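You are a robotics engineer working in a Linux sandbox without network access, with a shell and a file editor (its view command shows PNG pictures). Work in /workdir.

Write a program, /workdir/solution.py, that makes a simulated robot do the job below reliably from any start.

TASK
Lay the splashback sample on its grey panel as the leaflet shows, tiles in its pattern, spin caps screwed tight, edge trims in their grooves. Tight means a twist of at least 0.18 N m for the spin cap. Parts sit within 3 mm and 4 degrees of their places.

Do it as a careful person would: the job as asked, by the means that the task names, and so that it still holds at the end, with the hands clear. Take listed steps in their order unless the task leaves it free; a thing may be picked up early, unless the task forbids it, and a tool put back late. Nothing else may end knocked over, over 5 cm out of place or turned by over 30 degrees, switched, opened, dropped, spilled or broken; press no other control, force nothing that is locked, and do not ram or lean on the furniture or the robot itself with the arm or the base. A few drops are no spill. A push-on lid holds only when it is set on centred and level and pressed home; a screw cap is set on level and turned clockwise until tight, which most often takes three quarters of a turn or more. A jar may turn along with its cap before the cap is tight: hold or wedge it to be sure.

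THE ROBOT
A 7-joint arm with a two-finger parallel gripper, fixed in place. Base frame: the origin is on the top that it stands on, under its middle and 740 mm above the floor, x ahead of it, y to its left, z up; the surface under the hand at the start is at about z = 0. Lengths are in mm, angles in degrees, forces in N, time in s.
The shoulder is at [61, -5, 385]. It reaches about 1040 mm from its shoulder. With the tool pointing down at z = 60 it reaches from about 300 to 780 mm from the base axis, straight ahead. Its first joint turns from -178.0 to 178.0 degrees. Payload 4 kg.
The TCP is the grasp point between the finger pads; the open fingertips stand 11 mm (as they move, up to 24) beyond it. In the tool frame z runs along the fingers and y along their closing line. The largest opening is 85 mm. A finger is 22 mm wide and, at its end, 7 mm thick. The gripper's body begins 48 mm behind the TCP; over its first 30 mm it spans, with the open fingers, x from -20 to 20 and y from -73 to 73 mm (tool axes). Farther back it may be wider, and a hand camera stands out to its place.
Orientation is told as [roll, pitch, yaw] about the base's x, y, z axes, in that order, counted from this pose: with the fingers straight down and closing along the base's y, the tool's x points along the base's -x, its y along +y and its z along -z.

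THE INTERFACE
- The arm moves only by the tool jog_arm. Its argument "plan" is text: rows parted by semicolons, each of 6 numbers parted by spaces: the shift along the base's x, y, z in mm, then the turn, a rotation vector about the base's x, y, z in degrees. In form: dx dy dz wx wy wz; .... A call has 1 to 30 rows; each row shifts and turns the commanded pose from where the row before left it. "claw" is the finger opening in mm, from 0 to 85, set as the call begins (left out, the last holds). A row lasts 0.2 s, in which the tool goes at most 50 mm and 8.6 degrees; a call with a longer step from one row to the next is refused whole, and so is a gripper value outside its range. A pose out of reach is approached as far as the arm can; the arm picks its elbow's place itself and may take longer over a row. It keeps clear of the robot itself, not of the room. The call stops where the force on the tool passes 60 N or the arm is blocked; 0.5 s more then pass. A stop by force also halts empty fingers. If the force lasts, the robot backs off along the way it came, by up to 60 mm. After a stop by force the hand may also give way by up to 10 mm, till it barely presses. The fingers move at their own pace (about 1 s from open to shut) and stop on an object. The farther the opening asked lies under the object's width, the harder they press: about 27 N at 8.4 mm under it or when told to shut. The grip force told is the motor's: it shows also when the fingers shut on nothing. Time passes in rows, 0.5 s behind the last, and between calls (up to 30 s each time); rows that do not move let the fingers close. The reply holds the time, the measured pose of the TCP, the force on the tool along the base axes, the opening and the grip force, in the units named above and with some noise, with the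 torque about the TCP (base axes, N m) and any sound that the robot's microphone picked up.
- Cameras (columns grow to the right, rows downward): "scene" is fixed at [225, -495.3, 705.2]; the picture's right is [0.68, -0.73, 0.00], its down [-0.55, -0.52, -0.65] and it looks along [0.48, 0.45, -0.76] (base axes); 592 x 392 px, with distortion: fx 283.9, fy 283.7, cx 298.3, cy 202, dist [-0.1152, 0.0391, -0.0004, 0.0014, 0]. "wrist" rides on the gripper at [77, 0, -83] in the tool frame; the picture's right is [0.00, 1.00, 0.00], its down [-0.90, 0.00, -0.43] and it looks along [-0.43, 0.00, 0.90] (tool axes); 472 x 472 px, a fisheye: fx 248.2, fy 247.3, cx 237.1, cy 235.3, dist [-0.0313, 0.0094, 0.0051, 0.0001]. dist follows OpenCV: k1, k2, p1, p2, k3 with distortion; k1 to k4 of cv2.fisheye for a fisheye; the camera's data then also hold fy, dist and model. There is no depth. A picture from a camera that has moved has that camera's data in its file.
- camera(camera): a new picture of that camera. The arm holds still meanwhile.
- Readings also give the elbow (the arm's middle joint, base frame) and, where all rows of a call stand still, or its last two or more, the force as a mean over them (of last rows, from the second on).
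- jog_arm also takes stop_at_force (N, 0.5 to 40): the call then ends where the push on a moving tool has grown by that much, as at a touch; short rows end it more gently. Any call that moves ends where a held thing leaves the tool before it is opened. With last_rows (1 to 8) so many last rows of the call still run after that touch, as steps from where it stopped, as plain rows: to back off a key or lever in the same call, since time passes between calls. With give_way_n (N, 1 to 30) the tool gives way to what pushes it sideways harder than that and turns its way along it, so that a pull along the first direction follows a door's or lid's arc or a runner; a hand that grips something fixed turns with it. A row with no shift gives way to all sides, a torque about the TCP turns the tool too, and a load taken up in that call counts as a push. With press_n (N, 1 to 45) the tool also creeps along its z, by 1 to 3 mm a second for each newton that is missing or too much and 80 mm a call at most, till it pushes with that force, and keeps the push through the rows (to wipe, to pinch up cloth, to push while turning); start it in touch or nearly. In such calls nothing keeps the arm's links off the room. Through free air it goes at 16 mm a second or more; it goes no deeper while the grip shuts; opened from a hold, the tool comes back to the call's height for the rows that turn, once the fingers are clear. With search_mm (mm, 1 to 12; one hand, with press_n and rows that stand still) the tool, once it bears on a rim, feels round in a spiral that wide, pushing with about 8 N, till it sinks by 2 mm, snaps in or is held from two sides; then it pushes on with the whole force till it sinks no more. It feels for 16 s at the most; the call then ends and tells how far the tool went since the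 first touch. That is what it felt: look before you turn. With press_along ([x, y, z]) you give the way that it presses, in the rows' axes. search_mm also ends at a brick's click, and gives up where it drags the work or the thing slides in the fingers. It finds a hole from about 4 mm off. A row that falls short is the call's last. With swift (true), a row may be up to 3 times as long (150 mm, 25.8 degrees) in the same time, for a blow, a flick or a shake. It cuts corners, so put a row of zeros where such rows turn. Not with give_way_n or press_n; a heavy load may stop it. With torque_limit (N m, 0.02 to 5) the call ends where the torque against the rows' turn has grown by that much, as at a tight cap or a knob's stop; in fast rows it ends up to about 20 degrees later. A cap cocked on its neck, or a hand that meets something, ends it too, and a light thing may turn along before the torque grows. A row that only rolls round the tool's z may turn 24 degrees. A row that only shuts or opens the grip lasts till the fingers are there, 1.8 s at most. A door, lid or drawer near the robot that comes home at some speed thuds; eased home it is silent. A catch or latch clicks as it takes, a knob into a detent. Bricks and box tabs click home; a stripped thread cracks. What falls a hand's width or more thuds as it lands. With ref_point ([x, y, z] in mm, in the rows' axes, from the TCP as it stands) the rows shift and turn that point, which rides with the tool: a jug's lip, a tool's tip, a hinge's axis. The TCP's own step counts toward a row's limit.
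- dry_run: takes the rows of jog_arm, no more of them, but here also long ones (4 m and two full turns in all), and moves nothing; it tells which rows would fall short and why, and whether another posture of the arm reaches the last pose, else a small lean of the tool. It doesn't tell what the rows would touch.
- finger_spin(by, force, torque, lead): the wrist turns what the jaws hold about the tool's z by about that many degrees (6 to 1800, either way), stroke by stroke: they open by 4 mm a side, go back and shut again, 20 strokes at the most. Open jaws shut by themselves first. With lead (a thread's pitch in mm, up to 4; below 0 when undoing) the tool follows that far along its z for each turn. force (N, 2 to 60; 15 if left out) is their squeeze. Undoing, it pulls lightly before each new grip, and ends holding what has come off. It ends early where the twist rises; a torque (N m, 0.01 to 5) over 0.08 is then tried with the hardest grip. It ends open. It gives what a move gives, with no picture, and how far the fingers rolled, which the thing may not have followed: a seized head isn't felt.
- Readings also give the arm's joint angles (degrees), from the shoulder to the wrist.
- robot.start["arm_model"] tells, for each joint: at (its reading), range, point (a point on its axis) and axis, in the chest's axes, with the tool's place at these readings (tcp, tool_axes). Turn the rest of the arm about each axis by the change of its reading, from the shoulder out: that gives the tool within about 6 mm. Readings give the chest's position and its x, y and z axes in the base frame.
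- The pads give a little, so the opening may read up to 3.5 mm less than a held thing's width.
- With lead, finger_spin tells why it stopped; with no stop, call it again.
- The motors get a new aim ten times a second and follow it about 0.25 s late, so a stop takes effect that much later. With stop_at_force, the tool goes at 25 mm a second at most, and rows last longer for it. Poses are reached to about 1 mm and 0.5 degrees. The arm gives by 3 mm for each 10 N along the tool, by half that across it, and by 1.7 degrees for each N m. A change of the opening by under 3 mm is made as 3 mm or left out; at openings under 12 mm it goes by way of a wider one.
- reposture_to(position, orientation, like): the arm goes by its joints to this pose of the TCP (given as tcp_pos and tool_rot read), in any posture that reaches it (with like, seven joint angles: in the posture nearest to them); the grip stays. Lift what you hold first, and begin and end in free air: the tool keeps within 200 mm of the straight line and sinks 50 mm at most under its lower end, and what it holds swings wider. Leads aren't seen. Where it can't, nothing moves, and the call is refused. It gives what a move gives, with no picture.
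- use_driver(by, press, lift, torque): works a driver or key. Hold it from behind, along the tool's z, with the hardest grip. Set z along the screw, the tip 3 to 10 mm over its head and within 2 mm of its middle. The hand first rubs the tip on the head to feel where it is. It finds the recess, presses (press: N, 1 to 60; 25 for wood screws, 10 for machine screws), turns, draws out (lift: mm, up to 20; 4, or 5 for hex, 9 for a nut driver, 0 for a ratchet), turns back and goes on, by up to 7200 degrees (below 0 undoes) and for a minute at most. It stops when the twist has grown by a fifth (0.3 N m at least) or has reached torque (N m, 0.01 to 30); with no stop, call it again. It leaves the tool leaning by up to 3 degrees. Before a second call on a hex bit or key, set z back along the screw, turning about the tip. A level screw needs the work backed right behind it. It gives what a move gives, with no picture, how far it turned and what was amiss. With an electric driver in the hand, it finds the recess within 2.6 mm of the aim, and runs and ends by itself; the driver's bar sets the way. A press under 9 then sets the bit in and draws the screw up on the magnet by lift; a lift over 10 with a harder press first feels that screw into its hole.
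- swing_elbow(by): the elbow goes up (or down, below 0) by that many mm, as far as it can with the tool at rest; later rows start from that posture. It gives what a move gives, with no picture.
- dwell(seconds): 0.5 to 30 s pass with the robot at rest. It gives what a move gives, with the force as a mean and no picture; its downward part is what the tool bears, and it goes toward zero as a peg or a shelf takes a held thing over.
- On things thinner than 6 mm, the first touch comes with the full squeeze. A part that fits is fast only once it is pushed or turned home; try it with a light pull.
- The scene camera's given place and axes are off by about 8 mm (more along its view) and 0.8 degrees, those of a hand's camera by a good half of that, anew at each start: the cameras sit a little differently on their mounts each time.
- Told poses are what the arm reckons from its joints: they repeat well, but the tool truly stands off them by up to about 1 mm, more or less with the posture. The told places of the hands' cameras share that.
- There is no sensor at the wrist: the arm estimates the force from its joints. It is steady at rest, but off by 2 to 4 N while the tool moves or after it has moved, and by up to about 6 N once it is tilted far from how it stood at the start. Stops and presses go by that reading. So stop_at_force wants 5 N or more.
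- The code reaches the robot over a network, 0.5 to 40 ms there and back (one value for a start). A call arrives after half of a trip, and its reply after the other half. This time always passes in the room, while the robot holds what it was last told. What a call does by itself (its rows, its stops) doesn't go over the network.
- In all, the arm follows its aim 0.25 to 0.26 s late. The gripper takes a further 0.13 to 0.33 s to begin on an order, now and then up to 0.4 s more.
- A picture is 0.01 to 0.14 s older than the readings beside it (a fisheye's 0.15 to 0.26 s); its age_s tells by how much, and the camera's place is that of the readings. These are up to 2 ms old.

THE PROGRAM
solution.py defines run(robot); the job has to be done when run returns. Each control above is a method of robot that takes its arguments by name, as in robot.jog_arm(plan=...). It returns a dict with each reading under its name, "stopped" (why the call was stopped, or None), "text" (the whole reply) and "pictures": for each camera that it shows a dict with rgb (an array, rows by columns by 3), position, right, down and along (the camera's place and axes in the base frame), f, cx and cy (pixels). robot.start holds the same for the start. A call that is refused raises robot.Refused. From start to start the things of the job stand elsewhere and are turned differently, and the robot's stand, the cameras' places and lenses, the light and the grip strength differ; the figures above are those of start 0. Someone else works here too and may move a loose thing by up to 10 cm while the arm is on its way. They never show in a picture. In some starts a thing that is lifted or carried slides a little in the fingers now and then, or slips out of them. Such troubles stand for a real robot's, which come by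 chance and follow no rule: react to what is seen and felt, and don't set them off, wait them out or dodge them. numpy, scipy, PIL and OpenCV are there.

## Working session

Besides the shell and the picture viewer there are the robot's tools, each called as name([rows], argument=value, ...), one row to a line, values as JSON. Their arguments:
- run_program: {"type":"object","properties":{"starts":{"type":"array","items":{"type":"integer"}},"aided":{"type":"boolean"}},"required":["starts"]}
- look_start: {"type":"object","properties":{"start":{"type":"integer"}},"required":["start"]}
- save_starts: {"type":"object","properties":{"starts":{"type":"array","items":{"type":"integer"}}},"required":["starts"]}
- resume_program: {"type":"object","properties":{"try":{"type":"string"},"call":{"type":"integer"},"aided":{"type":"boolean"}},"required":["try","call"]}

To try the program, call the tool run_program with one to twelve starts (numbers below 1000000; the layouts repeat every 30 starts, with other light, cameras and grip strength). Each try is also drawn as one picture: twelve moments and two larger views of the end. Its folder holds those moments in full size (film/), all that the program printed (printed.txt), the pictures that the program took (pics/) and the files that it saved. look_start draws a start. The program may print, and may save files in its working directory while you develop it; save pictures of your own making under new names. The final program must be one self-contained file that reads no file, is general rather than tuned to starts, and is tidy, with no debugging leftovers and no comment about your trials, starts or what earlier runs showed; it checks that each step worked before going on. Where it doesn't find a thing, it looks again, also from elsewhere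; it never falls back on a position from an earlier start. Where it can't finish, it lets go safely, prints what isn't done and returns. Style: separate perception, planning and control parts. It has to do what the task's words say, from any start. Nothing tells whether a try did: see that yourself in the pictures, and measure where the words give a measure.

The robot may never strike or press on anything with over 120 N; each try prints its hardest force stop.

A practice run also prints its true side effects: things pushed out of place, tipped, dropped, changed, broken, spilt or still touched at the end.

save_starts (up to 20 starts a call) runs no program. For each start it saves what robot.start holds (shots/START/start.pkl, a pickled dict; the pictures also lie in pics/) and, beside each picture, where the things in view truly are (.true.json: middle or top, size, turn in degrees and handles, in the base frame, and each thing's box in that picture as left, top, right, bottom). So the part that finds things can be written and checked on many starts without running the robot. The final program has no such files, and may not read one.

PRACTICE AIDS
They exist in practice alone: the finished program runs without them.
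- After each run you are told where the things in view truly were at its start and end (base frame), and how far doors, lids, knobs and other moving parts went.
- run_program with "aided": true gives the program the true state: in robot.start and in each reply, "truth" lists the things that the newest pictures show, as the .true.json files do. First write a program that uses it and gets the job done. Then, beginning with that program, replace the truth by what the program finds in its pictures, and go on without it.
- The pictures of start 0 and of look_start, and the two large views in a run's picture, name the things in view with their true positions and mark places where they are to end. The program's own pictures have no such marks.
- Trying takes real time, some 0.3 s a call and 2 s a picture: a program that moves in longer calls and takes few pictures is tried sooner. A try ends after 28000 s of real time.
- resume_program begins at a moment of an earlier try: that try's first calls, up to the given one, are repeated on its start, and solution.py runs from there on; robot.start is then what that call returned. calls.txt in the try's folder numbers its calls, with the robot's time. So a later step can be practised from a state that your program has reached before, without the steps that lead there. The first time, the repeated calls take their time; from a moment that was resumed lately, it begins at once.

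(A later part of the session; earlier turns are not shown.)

```bash
cd /workdir; ls; wc src/*.py
```

```text
_r.py
a1.py
a2.py
dev.py
e1.py
e2.py
e3.py
e4.py
e5.py
e6.py
e7.py
ed.py
explib.py
hold.pkl
m0.pkl
mk.sh
mkhold.py
mkr.py
pics
room1.pkl
room20.pkl
routes.pkl
runs
shots
solution.py
src
src_015
start0
t1.py
t2.py
t3.py
t4.py
t5.py
t6.py
t7.py
t8.py
t9.py
td.py
th.py
ti.py
tp.py
tr.sh
tt.py
util.py
v
    90    301   2275 src/a_head.py
   274   1950  13670 src/b_shapes.py
   107    630   5386 src/c_cam.py
    87    667   4687 src/d_fit.py
   136    990   7476 src/e_find.py
   373   3018  22195 src/f_room.py
    69    616   4478 src/k_kin.py
    93    749   5310 src/l_route.py
   171   1610  10802 src/m_grasp.py
   234   2114  16627 src/n_plan.py
   129    589   5553 src/p_arm.py
   455   2556  23374 src/r_job.py
    64    296   4086 src/x_exp.py
     9     15    155 src/z_run.py
  2291  16101 126074 total
```

```bash
cd /workdir; cat src/a_head.py src/b_shapes.py src/c_cam.py
```

```text
"""Lay the splashback sample: posts, three rows of tiles, spin caps, edge trims.

Lengths are in mm, angles in degrees, poses are 4 x 4 matrices in the base frame.
The file has five parts: geometry, perception, planning, control and the job itself.
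"""
import collections
import functools
import itertools

import cv2
import numpy as np
from scipy import ndimage
from scipy.optimize import least_squares, linear_sum_assignment
from scipy.spatial.transform import Rotation

# ======================================================================== geometry

X, Y, Z = np.eye(3)
TOOL_DOWN = np.diag([-1.0, 1.0, -1.0])


def unit(v):
    v = np.asarray(v, float)
    return v / (np.linalg.norm(v, axis=-1, keepdims=True) + 1e-12)


def turn(axis, degrees=1.0):
    """Rotation matrix for the rotation vector axis * degrees."""
    return Rotation.from_rotvec(np.asarray(axis, float) * degrees, degrees=True).as_matrix()


def turn_vector(R):
    return Rotation.from_matrix(R).as_rotvec(degrees=True)


def pose(p=(0, 0, 0), R=np.eye(3)):
    T = np.eye(4)
    T[:3, :3], T[:3, 3] = R, p
    return T


def flat_pose(x, y, z, yaw):
    return pose((x, y, z), turn(Z, yaw))


def inverse(T):
    return pose(-T[:3, :3].T @ T[:3, 3], T[:3, :3].T)


def apply(T, points):
    return np.asarray(points, float) @ T[:3, :3].T + T[:3, 3]


def shifted(T, d):
    """The pose moved along the base axes."""
    return pose(T[:3, 3] + d, T[:3, :3])


def yaw_of(T):
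    return np.degrees(np.arctan2(T[1, 0], T[0, 0]))


def tilt_of(T):
    return np.degrees(np.arccos(np.clip(T[2, 2], -1, 1)))


def difference(A, B):
    """Shift and rotation vector, in base axes, that take pose A to pose B."""
    return np.r_[B[:3, 3] - A[:3, 3], turn_vector(B[:3, :3] @ A[:3, :3].T)]


def apart(A, B):
    """Distance and angle between two poses."""
    d = difference(A, B)
    return np.linalg.norm(d[:3]), np.linalg.norm(d[3:])


def between(A, B, share):
    d = difference(A, B) * share
    return pose(A[:3, 3] + d[:3], turn(d[3:]) @ A[:3, :3])


def pointing_down(p, yaw):
    return pose(p, turn(Z, yaw) @ TOOL_DOWN)


def fingertip(gap):
    """How far the fingertips stand beyond the TCP; they swing forward as they shut."""
    return np.sqrt(57.15 ** 2 - (gap / 2 - 5.3) ** 2) - 32.4


class Box:
    """A box: its pose and half its size."""
    CORNERS = np.array(list(itertools.product((-1, 1), repeat=3)), float)

    def __init__(self, T, half):
        self.T, self.half = T, np.array(half, float)
        reach = np.abs(T[:3, :3]) @ self.half
        self.low, self.high = T[:3, 3] - reach, T[:3, 3] + reach

    @staticmethod
    def span(x, y, z):
        ends = np.array([x, y, z], float)
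        return Box(pose(ends.mean(1)), np.abs(ends[:, 1] - ends[:, 0]) / 2)

    @staticmethod
    def bar(a, b, width, thickness):
        """A bar between two points (y, z) of the plane x = 0."""
        d = np.subtract(b, a)
        R = turn(X, -np.degrees(np.arctan2(d[0], d[1])))
        return Box(pose(np.r_[0, np.add(a, b) / 2], R), (width / 2, thickness / 2, np.hypot(*d) / 2 + thickness / 2))

    def moved(self, T):
        return Box(T @ self.T, self.half)

    def grown(self, margin):
        return Box(self.T, self.half + margin)

    def corners(self):
        return apply(self.T, self.CORNERS * self.half)

    def _grid(self, step, bounds):
        ticks = [np.linspace(-1, 1, int(np.ceil(2 * h / step)) + 1) for h in self.half]
        grid = np.stack(np.meshgrid(*ticks), -1).reshape(-1, 3)
        return apply(self.T, grid[np.sum(np.abs(grid) > 0.999, 1) >= bounds] * self.half)

    def outline(self, step):
        return self._grid(step, 2)

    def surface(self, step):
        return self._grid(step, 1)

    def distance(self, points):
        """Signed distance of the points from the box."""
        d = np.abs((points - self.T[:3, 3]) @ self.T[:3, :3]) - self.half
        return np.linalg.norm(np.maximum(d, 0), axis=-1) + np.minimum(d.max(-1), 0)

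    def hides(self, points, eye):
        """Whether the box lies between the eye and each point."""
        local, eye = apply(inverse(self.T), points), apply(inverse(self.T), eye)
        half, ray = self.half - 0.15, eye - local + 1e-9
        a, b = (-half - local) / ray, (half - local) / ray
        return np.maximum(np.minimum(a, b).max(1), 0) < np.minimum(np.maximum(a, b).min(1), 1)


def clearance(points, boxes, enough=30.0):
    """The least distance of the points from the table and the boxes, or `enough` if it is more."""
    least = min(enough, points[:, 2].min())
    low, high = points.min(0), points.max(0)
    for box in boxes:
        margin = max(least, 0)
        if np.all(box.low - margin < high) and np.all(box.high + margin > low):
            near = points[points[:, 2] < box.high[2] + margin]
            least = min(least, box.distance(near).min(initial=least))
    return least


CAMERA, CAMERA_AXIS = np.array([77.0, 0.0, -83.0]), np.array([-0.43, 0.0, 0.90])     # the hand's camera, in the tool frame


@functools.lru_cache(None)
def hand_boxes(gap):
    """The hand in the tool frame: pads, finger links, body, then the three things fixed to the wrist."""
    tip, y = fingertip(gap), gap / 2
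    knuckle = np.array([y + 7.4, tip - 50])
    crank = np.array([65.0 + 3 * (85 - gap) / 85, -92 + 0.27 * (85 - gap)])
    boxes = []
    for s in (1, -1):
        mirror = np.array([s, 1])
        boxes += [Box.span((-11, 11), (s * y, s * (y + 7.3)), (tip - 38, tip)),
                  Box.span((-8, 8), (s * (y + 7), s * (y + 13.5)), (tip - 45, tip - 9)),
                  Box.bar(mirror * knuckle, mirror * (knuckle + [18, -7]), 30, 15),
                  Box.bar(mirror * knuckle, mirror * [12.7, -83], 39, 13),
                  Box.bar(mirror * (knuckle + [18, -7]), mirror * crank, 36, 14)]
    return boxes + [Box.span((-30, 30), (-43, 43), (-100, -68)), Box.span((-39, 39), (-45, 45), (-175, -84)),
                    Box.span((38, 104), (-24, 24), (-122, -72)), Box.span((-60, -38), (-30, 30), (-140, -82)),
                    Box.span((38, 92), (-48, 48), (-185, -135))]


class Shape:
    """A rigid thing: boxes for its bulk, and points on the edges that a camera can see.

    Each edge point has a direction along the edge, the normals of its two faces, a direction in
    which the picture gets brighter, and one that leads into its first face if that is wide and of
    one colour. The last two are zero where they are not known.
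    """

    def __init__(self, name, boxes, step=2.0):
        self.name, self.boxes, self.step = name, boxes, step
        self.hiders, self.bore = boxes, 0.0
        self.edges = np.zeros((0, 6, 3))
        self.rounded = np.zeros(0, bool)
        self.beyond = np.zeros((0, 3))      # points just off its ends, where its colour must stop
        self.ends = None                    # of a long thing, a shape with just the edges at its ends
        self.ups = np.r_[np.eye(3), -np.eye(3)]     # the directions that may point up when it rests on a level floor

    def points(self):
        return np.concatenate([box.surface(5.0) for box in self.boxes])

    def middle(self):
        return (self.points.min(0) + self.points.max(0)) / 2

    def stands_tall(self, T):
        return np.ptp(self.points @ T[2, :3]) > 90

    def skin(self, T):
        """Points well inside the faces that look up when the thing lies at the pose T."""
        axis = np.argmax(np.abs(T[2, :3]) * (1, 1, 2.5 if self.name == "tile" else 1))
        up, points = np.eye(3)[axis] * np.sign(T[2, axis]), []
        for box in self.boxes:
            inner = Box(box.T, np.maximum(box.half - 2.5, 0.01)).surface(max(4.0, box.half.max() / 6))
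            height = inner @ up
            points.append(inner[height > height.max() - 0.1] + 2 * up)
        points = np.concatenate(points)
        return apply(T, points[np.hypot(*points[:, :2].T) >= self.bore])

    def slope(self, T):
        """The angle between the pose T and the nearest one in which the thing can rest on a level floor."""
        return np.degrees(np.arccos(min(np.max(self.ups @ T[2, :3]), 1)))

    def resting_turn(self, T):
        up = T[:3, :3] @ self.ups[np.argmax(self.ups @ T[2, :3])]
        return turn(unit(np.cross(up, Z)), self.slope(T)) @ T[:3, :3]

    def resting(self, R, x, y, floor):
        """The pose in which it is turned by R, with its middle over (x, y) and its lowest point on the floor."""
        middle = R @ self.middle
        return pose((x - middle[0], y - middle[1], floor - np.min(self.points @ R[2])), R)

    def line(self, a, b, face=Z, other=Z, brighter=(0, 0, 0), inward=(0, 0, 0), rounded=False):
        a, b = np.array(a, float), np.array(b, float)
        count = max(1, int(round(np.linalg.norm(b - a) / self.step)))
        points = a + np.outer((np.arange(count) + 0.5) / count, b - a)
        rest = np.tile([unit(b - a), face, other, brighter, inward], (count, 1, 1))
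        self.edges = np.r_[self.edges, np.concatenate([points[:, None], rest], 1)]
        self.rounded = np.r_[self.rounded, np.full(count, rounded)]

    def rectangle(self, x, y, z, dark=False, plain=False):
        """The outline of a flat mark, which may be darker than its surroundings, or wide and of one colour."""
        for s, u, v in zip((-1, 1), x, y):
            self.line((u, y[0], z), (u, y[1], z), brighter=dark * s * X, inward=plain * -s * X)
            self.line((x[0], v, z), (x[1], v, z), brighter=dark * s * Y, inward=plain * -s * Y)

    def box_edges(self, box, keep=lambda middle: True, bevel=0.0):
        """The box's edges; with a bevel, the two faces at an edge each end that much short of it."""
        for axis, s, t in itertools.product(range(3), (-1, 1), (-1, 1)):
            along, u, v = np.roll(np.eye(3), -axis, 0) * [[1], [s], [t]]
            middle, reach = box.T[:3, 3] + (u + v) * box.half, along * (box.half - bevel)
            for face, other, inward in ((u, u, v), (v, v, u)) if bevel else ((u, v, u),):
                if keep(middle):
                    self.line(middle - bevel * inward - reach, middle - bevel * inward + reach, face, other)

    def visible(self, eye):
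        """The edge points that show from the eye, which is given in the thing's frame."""
        sight = unit(eye - self.edges[:, 0])
        a, b = np.sum(sight * self.edges[:, 2], 1), np.sum(sight * self.edges[:, 3], 1)
        edges = self.edges.copy()
        edges[a < 0.25, 5] = 0
        edges = edges[np.where(self.rounded, a * b < 0, np.maximum(a, b) > 0.12)]
        for box in self.hiders:
            edges = edges[~box.hides(edges[:, 0], eye)]
        return edges


# The panel's frame lies in its top face: x along it, y from the worktop edge to the leaflet.
# A part's frame lies in the middle of its underside, with z up and x along its length.
PANEL_TOP, TRAY_TOP, POCKET, POCKET_DEPTH = 24.0, 9.0, 27.2, 5.0
PITCH = np.array([104.0, 54.0])
POCKETS = [PITCH * (i, j) / 2 for j in (1, -1) for i in (-1, 1)]
SHORT_GROOVES, LONG_GROOVE, GROOVE_WIDTH = [(-161.1, -0.8), (161.1, -0.8)], (0, 85.9), 4.2
POST_HEIGHT, TILE_HEIGHT, CAP_HEIGHT, TRIM_HEIGHT, TONGUE = 43.0, 10.0, 24.8, 25.0, 5.0
BISCUIT = 3.0                       # a tile's sides are bare up to this height
SHEET = pose(R=turn(X, 60))         # the leaflet's face, from the middle of its foot


def panel_shape():
    shape = Shape("panel", [Box.span((-175, 175), (-105, 105), (-PANEL_TOP, 0))], 3.0)
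    ends = np.array([-0.5, 0.5])
    for x, y in POCKETS:
        shape.rectangle(x + POCKET * ends, y + POCKET * ends, 0, dark=True)
    for x, y in SHORT_GROOVES:
        shape.rectangle(x + GROOVE_WIDTH * ends, y + 136.8 * ends, 0, dark=True)
    shape.rectangle(281.3 * ends, LONG_GROOVE[1] + GROOVE_WIDTH * ends, 0, dark=True)
    shape.rectangle((-55.4, 55.4), (-102.7, -88.2), 0)
    shape.step = 6.0
    shape.rectangle((-175.3, 175.3), (-105, 105.1), 0)
    return shape


def leaflet_shape():
    shape = Shape("leaflet", [], 10.0)
    shape.rectangle((-214.5, 214.5), (0, 305), 0)
    shape.step = 3.0
    shape.rectangle((45, 161), (13, 82.5), 0, dark=True)
    shape.edges = shape.edges @ SHEET[:3, :3].T
    return shape


def post_shape():
    base, arm, tip, half, neck = Box.span((-13, 13), (-13, 13), (0, 4)), 7.0, 5.6, 1.5, POST_HEIGHT - 2.5
    shape = Shape("post", [base, Box.span((-arm, arm), (-half, half), (4, POST_HEIGHT)),
                           Box.span((-half, half), (-arm, arm), (4, POST_HEIGHT))], 1.2)
    shape.hiders = [base] + [Box(box.T, box.half - np.where(box.half > 2, 1.0, 0)) for box in shape.boxes[1:]]
    shape.ups = unit([Z] + [u - Z * (13 - arm) / (neck - 4) for u in (X, Y, -X, -Y)])
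    shape.box_edges(base)
    for u, v in ((X, Y), (Y, X), (-X, Y), (-Y, X)):
        top = Z * POST_HEIGHT
        shape.line(u * tip - v * half + top, u * tip + v * half + top, Z, Z, -u)
        for side in (v, -v):
            shape.line((u + side) * half + top, u * tip + side * half + top, Z, Z, -side)
            shape.line(u * arm + side * half + Z * 4, u * arm + side * half + Z * neck, u, side)
    return shape


def cap_shape():
    shape = Shape("cap", [Box(flat_pose(0, 0, CAP_HEIGHT / 2, yaw), (13.2, 4.6, CAP_HEIGHT / 2)) for yaw in (0, 45, 90, 135)], 3.0)
    shape.hiders, shape.bore = [], 9.0
    count = 32
    for angle in np.arange(count) * 360 / count:
        out, before, after = (turn(Z, angle + k * 180 / count) @ X for k in (0, -1, 1))
        side = np.cross(Z, out)
        for up, z in ((Z, CAP_HEIGHT), (-Z, 0)):
            shape.line(out * 13.55 - side + Z * z, out * 13.55 + side + Z * z, up, out)
            shape.line(out * 8.4 - side + Z * z, out * 8.4 + side + Z * z, up, up, out)
        shape.line(out * 13.8, out * 13.8 + Z * CAP_HEIGHT, before, after, rounded=True)
    return shape


def tile_shape():
    shape = Shape("tile", [Box.span((-50, 50), (-25, 25), (0, TILE_HEIGHT))], 2.5)
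    shape.box_edges(shape.boxes[0], lambda middle: 1 < middle[2] < TILE_HEIGHT - 1, bevel=0.3)
    for out, along in ((X * 49.6, Y * 24.6), (-X * 49.6, Y * 24.6), (Y * 24.6, X * 49.6), (-Y * 24.6, X * 49.6)):
        for z, face, inward in ((TILE_HEIGHT - 0.15, Z, -out), (BISCUIT, out, 0 * out), (0.15, -Z, -out)):
            middle = out + Z * z + unit(out) * 0.3 * (z < TILE_HEIGHT - 1)
            shape.line(middle - along, middle + along, unit(face), unit(out), inward=unit(inward))
    return shape


def trim_shape(name, length, tongue):
    shape = Shape(name, [Box.span((-length / 2, length / 2), (-6, 6), (TONGUE, TRIM_HEIGHT)),
                         Box.span((-tongue / 2, tongue / 2), (-1.5, 1.5), (0, TONGUE))], 2.5)
    shape.box_edges(shape.boxes[0], bevel=0.35)
    shape.box_edges(shape.boxes[1], lambda middle: middle[2] < TONGUE - 1)
    shape.beyond = np.array([(s * (length / 2 + d), 0, 20) for s in (-1, 1) for d in (7, 12, 17)])
    shape.ends = Shape("ends", shape.boxes, 0.7)
    shape.ends.box_edges(shape.boxes[0], bevel=0.35)
    edges = shape.ends.edges[np.abs(shape.ends.edges[:, 0, 0]) > length / 2 - 5]
    shape.ends.edges, shape.ends.rounded = edges, np.zeros(len(edges), bool)
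    return shape


def tray_shape(racks):
    shape = Shape("tray", [Box.span((-114.5, 114.5), (-167.5, 167.5), (0, TRAY_TOP))], 4.0)
    shape.box_edges(shape.boxes[0], lambda middle: middle[2] > TRAY_TOP - 1)
    for x, y in racks:      # two rails, and between them the level at which a trim's tongue hangs
        shape.boxes += [Box.span((x - 7.5, x + 7.5), y, (TRAY_TOP, TRAY_TOP + 6)), Box.span((x - 2, x + 2), y, (TRAY_TOP, TRAY_TOP + 1))]
    return shape


PANEL, LEAFLET, POST, CAP, TILE = panel_shape(), leaflet_shape(), post_shape(), cap_shape(), tile_shape()
SHORT_TRIM, LONG_TRIM = trim_shape("short trim", 156, 136), trim_shape("long trim", 300, 280)
TILE_TRAY, PARTS_TRAY = tray_shape([]), tray_shape([(7, (-10, 110)), (52, (-110, 10)), (97, (-130, 130))])

# ====================================================================== perception

PAINTS = {"grey": (-0.01, 0.01), "cream": (0.03, -0.085), "wood": (0.10, -0.17), "brown": (0.12, -0.07),
          "blue": (-0.33, 0.33), "green": (-0.45, -0.16), "red": (0.70, -0.30)}     # chroma against the grey panel
BARE = (0.09, -0.11)                                                                # that of a tile's back


def chroma(tone):
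    """Log red and log blue over green."""
    return tone[..., [0, 2]] - tone[..., [1]]


GAMMA = 2.2         # the lens blurs the light itself, so edges are placed without bias only in grey levels to this power


class Optics:
    """What is learnt about the hand's camera: its error on its bracket, and the chroma that it gives to grey."""

    def __init__(self):
        self.mount, self.grey = np.eye(4), np.zeros(2)


class View:
    """A picture of the hand's fisheye camera."""

    def __init__(self, picture, tool, gap, optics):
        u, _, v = np.linalg.svd(np.array([picture["right"], picture["down"], picture["along"]], float).T)
        self.told, self.tool, self.gap, self.optics = pose(picture["position"], u @ v), tool, gap, optics
        self.focal = np.array([picture["f"], picture["fy"]])
        self.centre = np.array([picture["cx"], picture["cy"]])
        self.lens = np.r_[np.array(picture["dist"], float)[::-1], 1.0]
        self.rgb = np.asarray(picture["rgb"], np.float32)
        self.light = cv2.GaussianBlur(self.rgb ** GAMMA, (0, 0), 0.6) + 22 ** GAMMA
        self.tone = np.log(cv2.GaussianBlur(self.rgb, (0, 0), 0.6) + 12)
        self.clear = self._clear_pixels()
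        self.grain = self._grain()

    @property
    def pose(self):
        return self.told @ self.optics.mount

    def pixels(self, local):
        """Pixels of points given in the camera's frame."""
        r = np.hypot(local[..., 0], local[..., 1]) + 1e-9
        angle = np.minimum(np.arctan2(r, local[..., 2]), 1.5)
        return local[..., :2] * (angle * np.polyval(self.lens, angle ** 2) / r)[..., None] * self.focal + self.centre

    def project(self, points):
        return self.pixels(apply(inverse(self.pose), points))

    def rays(self, pixels):
        m = (np.asarray(pixels, float) - self.centre) / self.focal
        angle = bent = np.linalg.norm(m, axis=-1) + 1e-9
        for _ in range(6):
            angle = bent / np.polyval(self.lens, angle ** 2)
        return np.concatenate([m * (np.sin(angle) / bent)[..., None], np.cos(angle)[..., None]], -1) @ self.pose[:3, :3].T

    def shows(self, points):
        """For each point, whether it is in the picture and not behind the hand."""
        return sample(self.clear, self.project(points)) > 0.99

    def paints(self):
        """For each paint a mask of the pixels whose colour is nearest to it."""
        tone = cv2.GaussianBlur(self.tone, (0, 0), 0.9)
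        colour = chroma(tone) - self.optics.grey
        nearest = np.linalg.norm(colour[:, :, None] - list(PAINTS.values()), axis=3).argmin(2)
        masks = {paint: np.float32(nearest == k) * self.clear for k, paint in enumerate(PAINTS)}
        usual = np.median(tone[self.clear > 0, 1])
        masks["grey"] *= tone[..., 1] > usual - 0.6
        masks["cream"] *= tone[..., 1] > usual - 0.25
        masks["bare"] = (np.linalg.norm(cv2.GaussianBlur(colour, (0, 0), 1.5) - BARE, axis=2) < 0.033) * (tone[..., 1] > usual - 0.3) * self.clear
        return masks

    def ground(self, pixels, height):
        """Where the rays through the pixels meet the level plane at that height."""
        rays, eye = self.rays(pixels), self.pose[:3, 3]
        return eye + rays * ((height - eye[2]) / np.minimum(rays[..., 2], -0.05))[..., None]

    def _grain(self):
        """The direction of the edges, as a vector of twice its angle, with a length near 1 on a clear edge."""
        grey = self.tone.mean(2, keepdims=True)
        layers = np.dstack([grey, 1.7 * cv2.GaussianBlur(self.tone - grey, (0, 0), 0.8)])
        dx, dy = (cv2.Sobel(layers, -1, *d, scale=1 / 8) for d in ((1, 0), (0, 1)))
        moments = cv2.GaussianBlur(np.dstack([(dy * dy - dx * dx).sum(2), -2 * (dx * dy).sum(2), (dx * dx + dy * dy).sum(2)]), (0, 0), 1.0)
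        return moments[..., :2] / (moments[..., 2:] + 0.035 ** 2) * self.clear[..., None]

    def _clear_pixels(self):
        """1 where the picture shows the room, 0 on the hand itself and outside the lens's circle."""
        clear = np.zeros(self.rgb.shape[:2], np.uint8)
        cv2.circle(clear, tuple(int(c) for c in self.centre), 254, 1, -1)
        to_camera = inverse(self.pose) @ self.tool
        for box in hand_boxes(self.gap)[:-3]:
            outline = self.pixels(apply(to_camera, box.outline(4.0)))
            cv2.fillConvexPoly(clear, cv2.convexHull(np.round(outline).astype(np.int32)), 0)
        return cv2.erode(clear, np.ones((5, 5), np.uint8), borderValue=0).astype(np.float32)


def sample(image, pixels):
    """The image's values at the pixels (any shape ending in 2); 0 outside."""
    flat = np.asarray(pixels, np.float32).reshape(-1, 2)
    spare = -len(flat) % 512
    grid = np.r_[flat, np.zeros((spare, 2), np.float32)].reshape(-1, 512, 2)
    values = cv2.remap(image, grid, None, cv2.INTER_LINEAR).reshape(len(flat) + spare, -1)[:len(flat)]
    return values.reshape(pixels.shape[:-1] + image.shape[2:])
```

```bash
cd /workdir; cat src/d_fit.py src/e_find.py
```

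```text
class Matches:
    """For one picture: where the edges of a shape were found, near where they were expected."""

    def __init__(self, view, shape, relative, reach, hiders=()):
        eye = inverse(relative)[:3, 3]
        edges = shape.visible(eye)
        for box in hiders:
            edges = edges[~box.hides(edges[:, 0], eye)]
        at, ahead, *sides = (view.pixels(apply(relative, edges[:, 0] + 0.2 * d)) for d in (0, edges[:, 1], edges[:, 4], edges[:, 5]))
        normal = unit(ahead - at) @ [[0, 1], [-1, 0]]
        offsets = np.arange(-reach - 1, reach + 1.01, 0.5)
        keep = sample(view.clear, at[:, None] + normal[:, None] * np.array([-1.5, 1.5])[:, None]).min(1, initial=1) > 0.99 \
            if len(edges) else np.zeros(0, bool)
        self.view, self.points, self.normal, at = view, edges[keep, 0], normal[keep], at[keep]
        self.weight = self.found = self.strength = np.zeros(len(at))
        if not len(at):
            return
        along = self.normal @ [[0, 1], [-1, 0]]
        line = at[:, None] + self.normal[:, None] * offsets[:, None]
        profile = sum(sample(view.light, line + k * along[:, None]) for k in (-1, 0, 1))
        slope = (profile[:, 2:] - profile[:, :-2]) / (GAMMA * profile.mean(1, keepdims=True))
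        grey = slope.mean(2)
        contrast = np.sqrt(grey ** 2 + 3 * np.sum((slope - grey[..., None]) ** 2, 2))
        brighter, inward = (np.sign(np.round(np.sum((side[keep] - at) * self.normal, 1), 6))[:, None] for side in sides)
        contrast *= grey * brighter >= 0
        left, mid, right = contrast[:, :-2], contrast[:, 1:-1], contrast[:, 2:]
        nearness = np.exp(-(offsets[2:-2] / reach) ** 2)
        face = sample(view.tone, at + self.normal * inward * (reach + 4))
        inside = sample(view.tone, line[:, 2:-2] + (self.normal * inward)[:, None] * 2.2)
        alike = np.exp(-np.sum((inside - face[:, None]) ** 2, 2) * np.abs(inward) / 0.3 ** 2)
        merit = np.sqrt(mid) * nearness * alike * ((mid >= left) & (mid >= right) & (mid > 0.018) & (alike > 0.2))
        pick = np.arange(len(at)), merit.argmax(1)
        a, b, c = left[pick], mid[pick], right[pick]
        self.found = np.sum(at * self.normal, 1) + offsets[2:-2][pick[1]] + 0.25 * (a - c) / (a - 2 * b + c - 1e-9)
        self.strength = b * (merit[pick] > 0)
        self.weight = np.minimum(self.strength / 0.08, 1)

    def errors(self, relative):
        """How far, in pixels, each edge point lies off its match for this pose in the camera's frame."""
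        return np.sum(self.view.pixels(apply(relative, self.points)) * self.normal, 1) - self.found


def adjust(shape, views, relatives, stiffness, reaches, hiders=()):
    """Find the numbers x for which the shape, at the camera-frame poses relatives(x), lies on its edges.

    `stiffness` holds each number near 0. Returns x, and the share of the edges that was found.
    """
    x, steps = np.zeros(len(stiffness)), np.eye(len(stiffness)) * 0.05
    for reach in reaches:
        matches = [Matches(view, shape, T, reach, hiders) for view, T in zip(views, relatives(x))]
        weight = np.concatenate([m.weight for m in matches] + [[]])
        if np.count_nonzero(weight) < 8:
            return x, 0.0

        def errors(x):
            return np.concatenate([m.errors(T) for m, T in zip(matches, relatives(x))])

        error = errors(x)
        J = np.stack([errors(x + step) - error for step in steps], 1) / 0.05
        for _ in range(4):
            w = weight / (1 + (error / (0.15 + 0.15 * reach)) ** 2)
            step = -np.linalg.solve(J.T @ (J * w[:, None]) + np.diag(np.add(stiffness, 0.05)), J.T @ (w * error) + stiffness * x)
            x, error = x + step, error + J @ step
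    return x, float(np.sum(weight * np.exp(-(error / 0.8) ** 2)) / (len(weight) + 15))


def nudged(T, x):
    """The pose shifted by x[:3] and turned about its own origin by x[3:], in base axes."""
    return pose(T[:3, 3] + x[:3], turn(x[3:6]) @ T[:3, :3])


ANY_WAY, SLIDING, RISING = np.eye(6), np.eye(6)[[0, 1, 5]], np.eye(6)[[0, 1, 2, 5]]
SURE = 0.30        # the score from which a fit counts as the thing


def fit(shape, T, views, free=ANY_WAY, reaches=(5, 3, 2, 1.5), stiffness=0.02, hiders=()):
    """The pose near T that matches the pictures best, moved only along the rows of `free`, and its score."""
    cameras = [inverse(view.pose) for view in views]
    local = [box.moved(inverse(T)) for box in hiders]

    def relatives(x):
        moved = nudged(T, x @ free)
        return [camera @ moved for camera in cameras]

    x, score = adjust(shape, views, relatives, stiffness * np.ones(len(free)), reaches, local)
    return nudged(T, x @ free), score


def lattice(*ranges):
    return np.array(list(itertools.product(*ranges)), float)


def painted(shape, T, shifts, views, paint):
    """For each shift, the share of the shape's upper faces that shows the paint, less what shows it beyond its ends."""
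    def share(points):
        pixels = [view.project(points + shifts[:, None]) for view in views]
        return sum(sample(view.paints[paint], at).sum(1) for view, at in zip(views, pixels)) \
            / (1 + sum(sample(view.clear, at).sum(1) for view, at in zip(views, pixels)))

    return share(shape.skin(T)) - (0.3 * share(apply(T, shape.beyond)) if len(shape.beyond) else 0)


def search(shape, poses, shifts, views, keep=3, paint=None, points=60):
    """The few best of the given poses, each moved by the shift that lays its edges on those of the pictures."""
    results = []
    for T in poses:
        colour = painted(shape, T, shifts, views, paint) if paint else np.zeros(len(shifts))
        likely = colour >= colour.max() - 0.25
        total, seen = np.zeros(np.sum(likely)), 0.1 * points * len(views)
        for view in views:
            edges = shape.visible(apply(inverse(T), view.pose[:3, 3]))
            edges = edges[::len(edges) // points + 1]
            if len(edges):
                at = apply(T, edges[:, 0])
                dx, dy = unit(view.project(apply(T, edges[:, 0] + 0.2 * edges[:, 1])) - view.project(at)).T
                pixels = view.project(at + shifts[likely, None])
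                total = total + np.einsum("snk,nk->s", sample(view.grain, pixels), np.c_[dx * dx - dy * dy, 2 * dx * dy])
                seen = seen + sample(view.clear, pixels).sum(1)
        merit = total / seen + 0.7 * colour[likely]
        results.append((merit.max(), shifted(T, shifts[likely][merit.argmax()])))
    return [T for _, T in sorted(results, key=lambda result: -result[0])[:keep]]


def facing(views, point, count):
    """The nearest few pictures that show the point."""
    around = point + lattice((-12, 12), (-12, 12), [0])
    return sorted((view for view in views if view.shows(around).all()), key=lambda view: np.linalg.norm(view.pose[:3, 3] - point))[:count]


def best_fit(shape, guesses, views, **options):
    return max((fit(shape, T, views, **options) for T in guesses), key=lambda result: result[1], default=(None, 0.0))


def blobs(mask, least):
    """The pixels (column, row) of each patch of the mask that has at least so many."""
    labels, _ = ndimage.label(mask)
    found = [np.argwhere(labels[box] == n + 1)[:, ::-1] + (box[1].start, box[0].start)
             for n, box in enumerate(ndimage.find_objects(labels)) if labels[box].size >= least]
    return [pixels.astype(float) for pixels in found if len(pixels) >= least]


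def main_axis(points):
    """Middle, heading and spreads (along, across) of points on a level plane."""
    spread, axes = np.linalg.eigh(np.cov(points[:, :2].T))
    return points.mean(0), np.degrees(np.arctan2(axes[1, 1], axes[0, 1])), np.sqrt(12 * np.abs(spread[::-1]))


def find_panel(views):
    """The panel's pose and its score, starting from the yellow label on its near edge."""
    guesses = []
    for view in views:
        r, g, b = np.moveaxis(cv2.GaussianBlur(view.tone, (0, 0), 1.0), 2, 0)
        yellow = np.minimum(r, g + 0.15) - b
        stands_out = yellow - cv2.morphologyEx(yellow, cv2.MORPH_OPEN, np.ones((41, 41), np.uint8))
        for pixels in blobs(cv2.dilate(np.uint8((stands_out > 0.3) & (yellow > 0.5)), np.ones((3, 3))) * view.clear, 60):
            middle, heading, (length, width) = main_axis(view.ground(pixels, PANEL_TOP))
            if 50 < length < 160 and width < 35 and np.hypot(*middle[:2]) < 800:
                poses = [flat_pose(*middle, heading + turned) @ pose((0, 95, 0)) for turned in (-3, 0, 3, 177, 180, 183)]
                shifts = lattice(range(-24, 25, 4), (-4, 0, 4), [0]) @ turn(Z, heading).T
                guesses += search(PANEL, poses, shifts, [view], keep=1)
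    T, score = best_fit(PANEL, guesses, views, free=RISING, reaches=(9, 6, 4, 3, 2))
    return (T if T is None else shifted(T, Z * (PANEL_TOP - T[2, 3]))), score


def calibrate(views, panel):
    """Work out the camera's error on its bracket from pictures of the panel; returns the panel's pose and a score."""
    optics, shifts = views[0].optics, lattice(range(-16, 17, 2), range(-16, 17, 2), [0])
    poses = [panel @ flat_pose(0, 0, z, yaw) for z in range(-12, 13, 4) for yaw in (-1.5, 0, 1.5)]
    fits = [(view, *best_fit(PANEL, search(PANEL, poses, shifts, [view], 2, points=150), [view])) for view in views]
    seen = [(view, inverse(view.pose) @ T) for view, T, score in fits if score > SURE]
    if not seen:
        return panel, 0.0

    def misfit(x):
        errors = [difference(view.told @ nudged(np.eye(4), x) @ T, nudged(panel, x[6:] @ SLIDING)) for view, T in seen]
        return np.r_[np.ravel(errors * np.array([1, 1, 1, 2, 2, 2])), x[:6] / [4, 4, 8, 0.5, 0.5, 0.5]]

    def relatives(x):
        return [inverse(view.told @ nudged(mount, x)) @ nudged(panel, x[6:] @ SLIDING) for view, _ in seen]

    x = least_squares(misfit, np.zeros(9), loss="soft_l1").x
    mount, panel = nudged(np.eye(4), x), nudged(panel, x[6:] @ SLIDING)
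    x, score = adjust(PANEL, [view for view, _ in seen], relatives, np.r_[0.2, 0.2, 0.05, 5, 5, 5, 0, 0, 0], (4, 3, 2, 1.5))
    optics.mount = nudged(mount, x)
    return nudged(panel, x[6:] @ SLIDING), score


def find_leaflet(views, panel):
    """The pose of the leaflet's foot, which stands somewhere behind the panel, and its score."""
    poses = [panel @ flat_pose(0, 0, -PANEL_TOP, yaw) for yaw in range(-20, 21, 2)]
    shifts = lattice(range(-140, 141, 5), range(100, 281, 4), [0]) @ panel[:3, :3].T
    return best_fit(LEAFLET, search(LEAFLET, poses, shifts, views, keep=4), views, free=SLIDING)


def find_tray(shape, views, leaflet, side):
    """The pose of the tray on that side (-1 is left) of the leaflet, and its score."""
    poses = [leaflet @ flat_pose(340 * side, -120, 0, yaw) for yaw in range(-12, 13)]
    shifts = lattice(range(-72, 73, 4), range(-72, 73, 4), [0]) @ leaflet[:3, :3].T
    views = facing(views, poses[0][:3, 3], 4)
    return best_fit(shape, search(shape, poses, shifts, views), views, free=SLIDING)


COLOURS = ("blue", "green", "cream")
PRINTED_CHROMA = np.array([[-0.30, 0.30], [-0.40, -0.17], [0.05, -0.13]])     # against the paper


def shade(views, points):
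    """The median tone at the points, over all pictures that show them."""
    tones = np.concatenate([sample(view.tone, view.project(points))[view.shows(points)] for view in views])
    return np.median(tones, 0) if len(tones) else None


def read_pattern(views, leaflet):
    """The colour that the leaflet's view from above gives each tile, by (column, row); None if it is unclear."""
    patch, cells = lattice((-8, -4, 0, 4, 8), (-3, 0, 3), [0]), list(itertools.product((-1, 0, 1), repeat=2))
    paper = shade(views, apply(leaflet @ SHEET, patch + (26, 45, 0)))
    tones = [shade(views, apply(leaflet @ SHEET, patch + (103 + 34.5 * i, 48 + 17.9 * j, 0))) for i, j in cells]
    if paper is None or any(tone is None for tone in tones):
        return None
    misfit = np.linalg.norm(chroma(np.array(tones) - paper)[:, None] - PRINTED_CHROMA, axis=2)
    chosen = linear_sum_assignment(np.repeat(misfit, 3, 1))[1] // 3
    return {cell: COLOURS[k] for cell, k in zip(cells, chosen)} if np.sum(chosen != misfit.argmin(1)) == 0 else None
```

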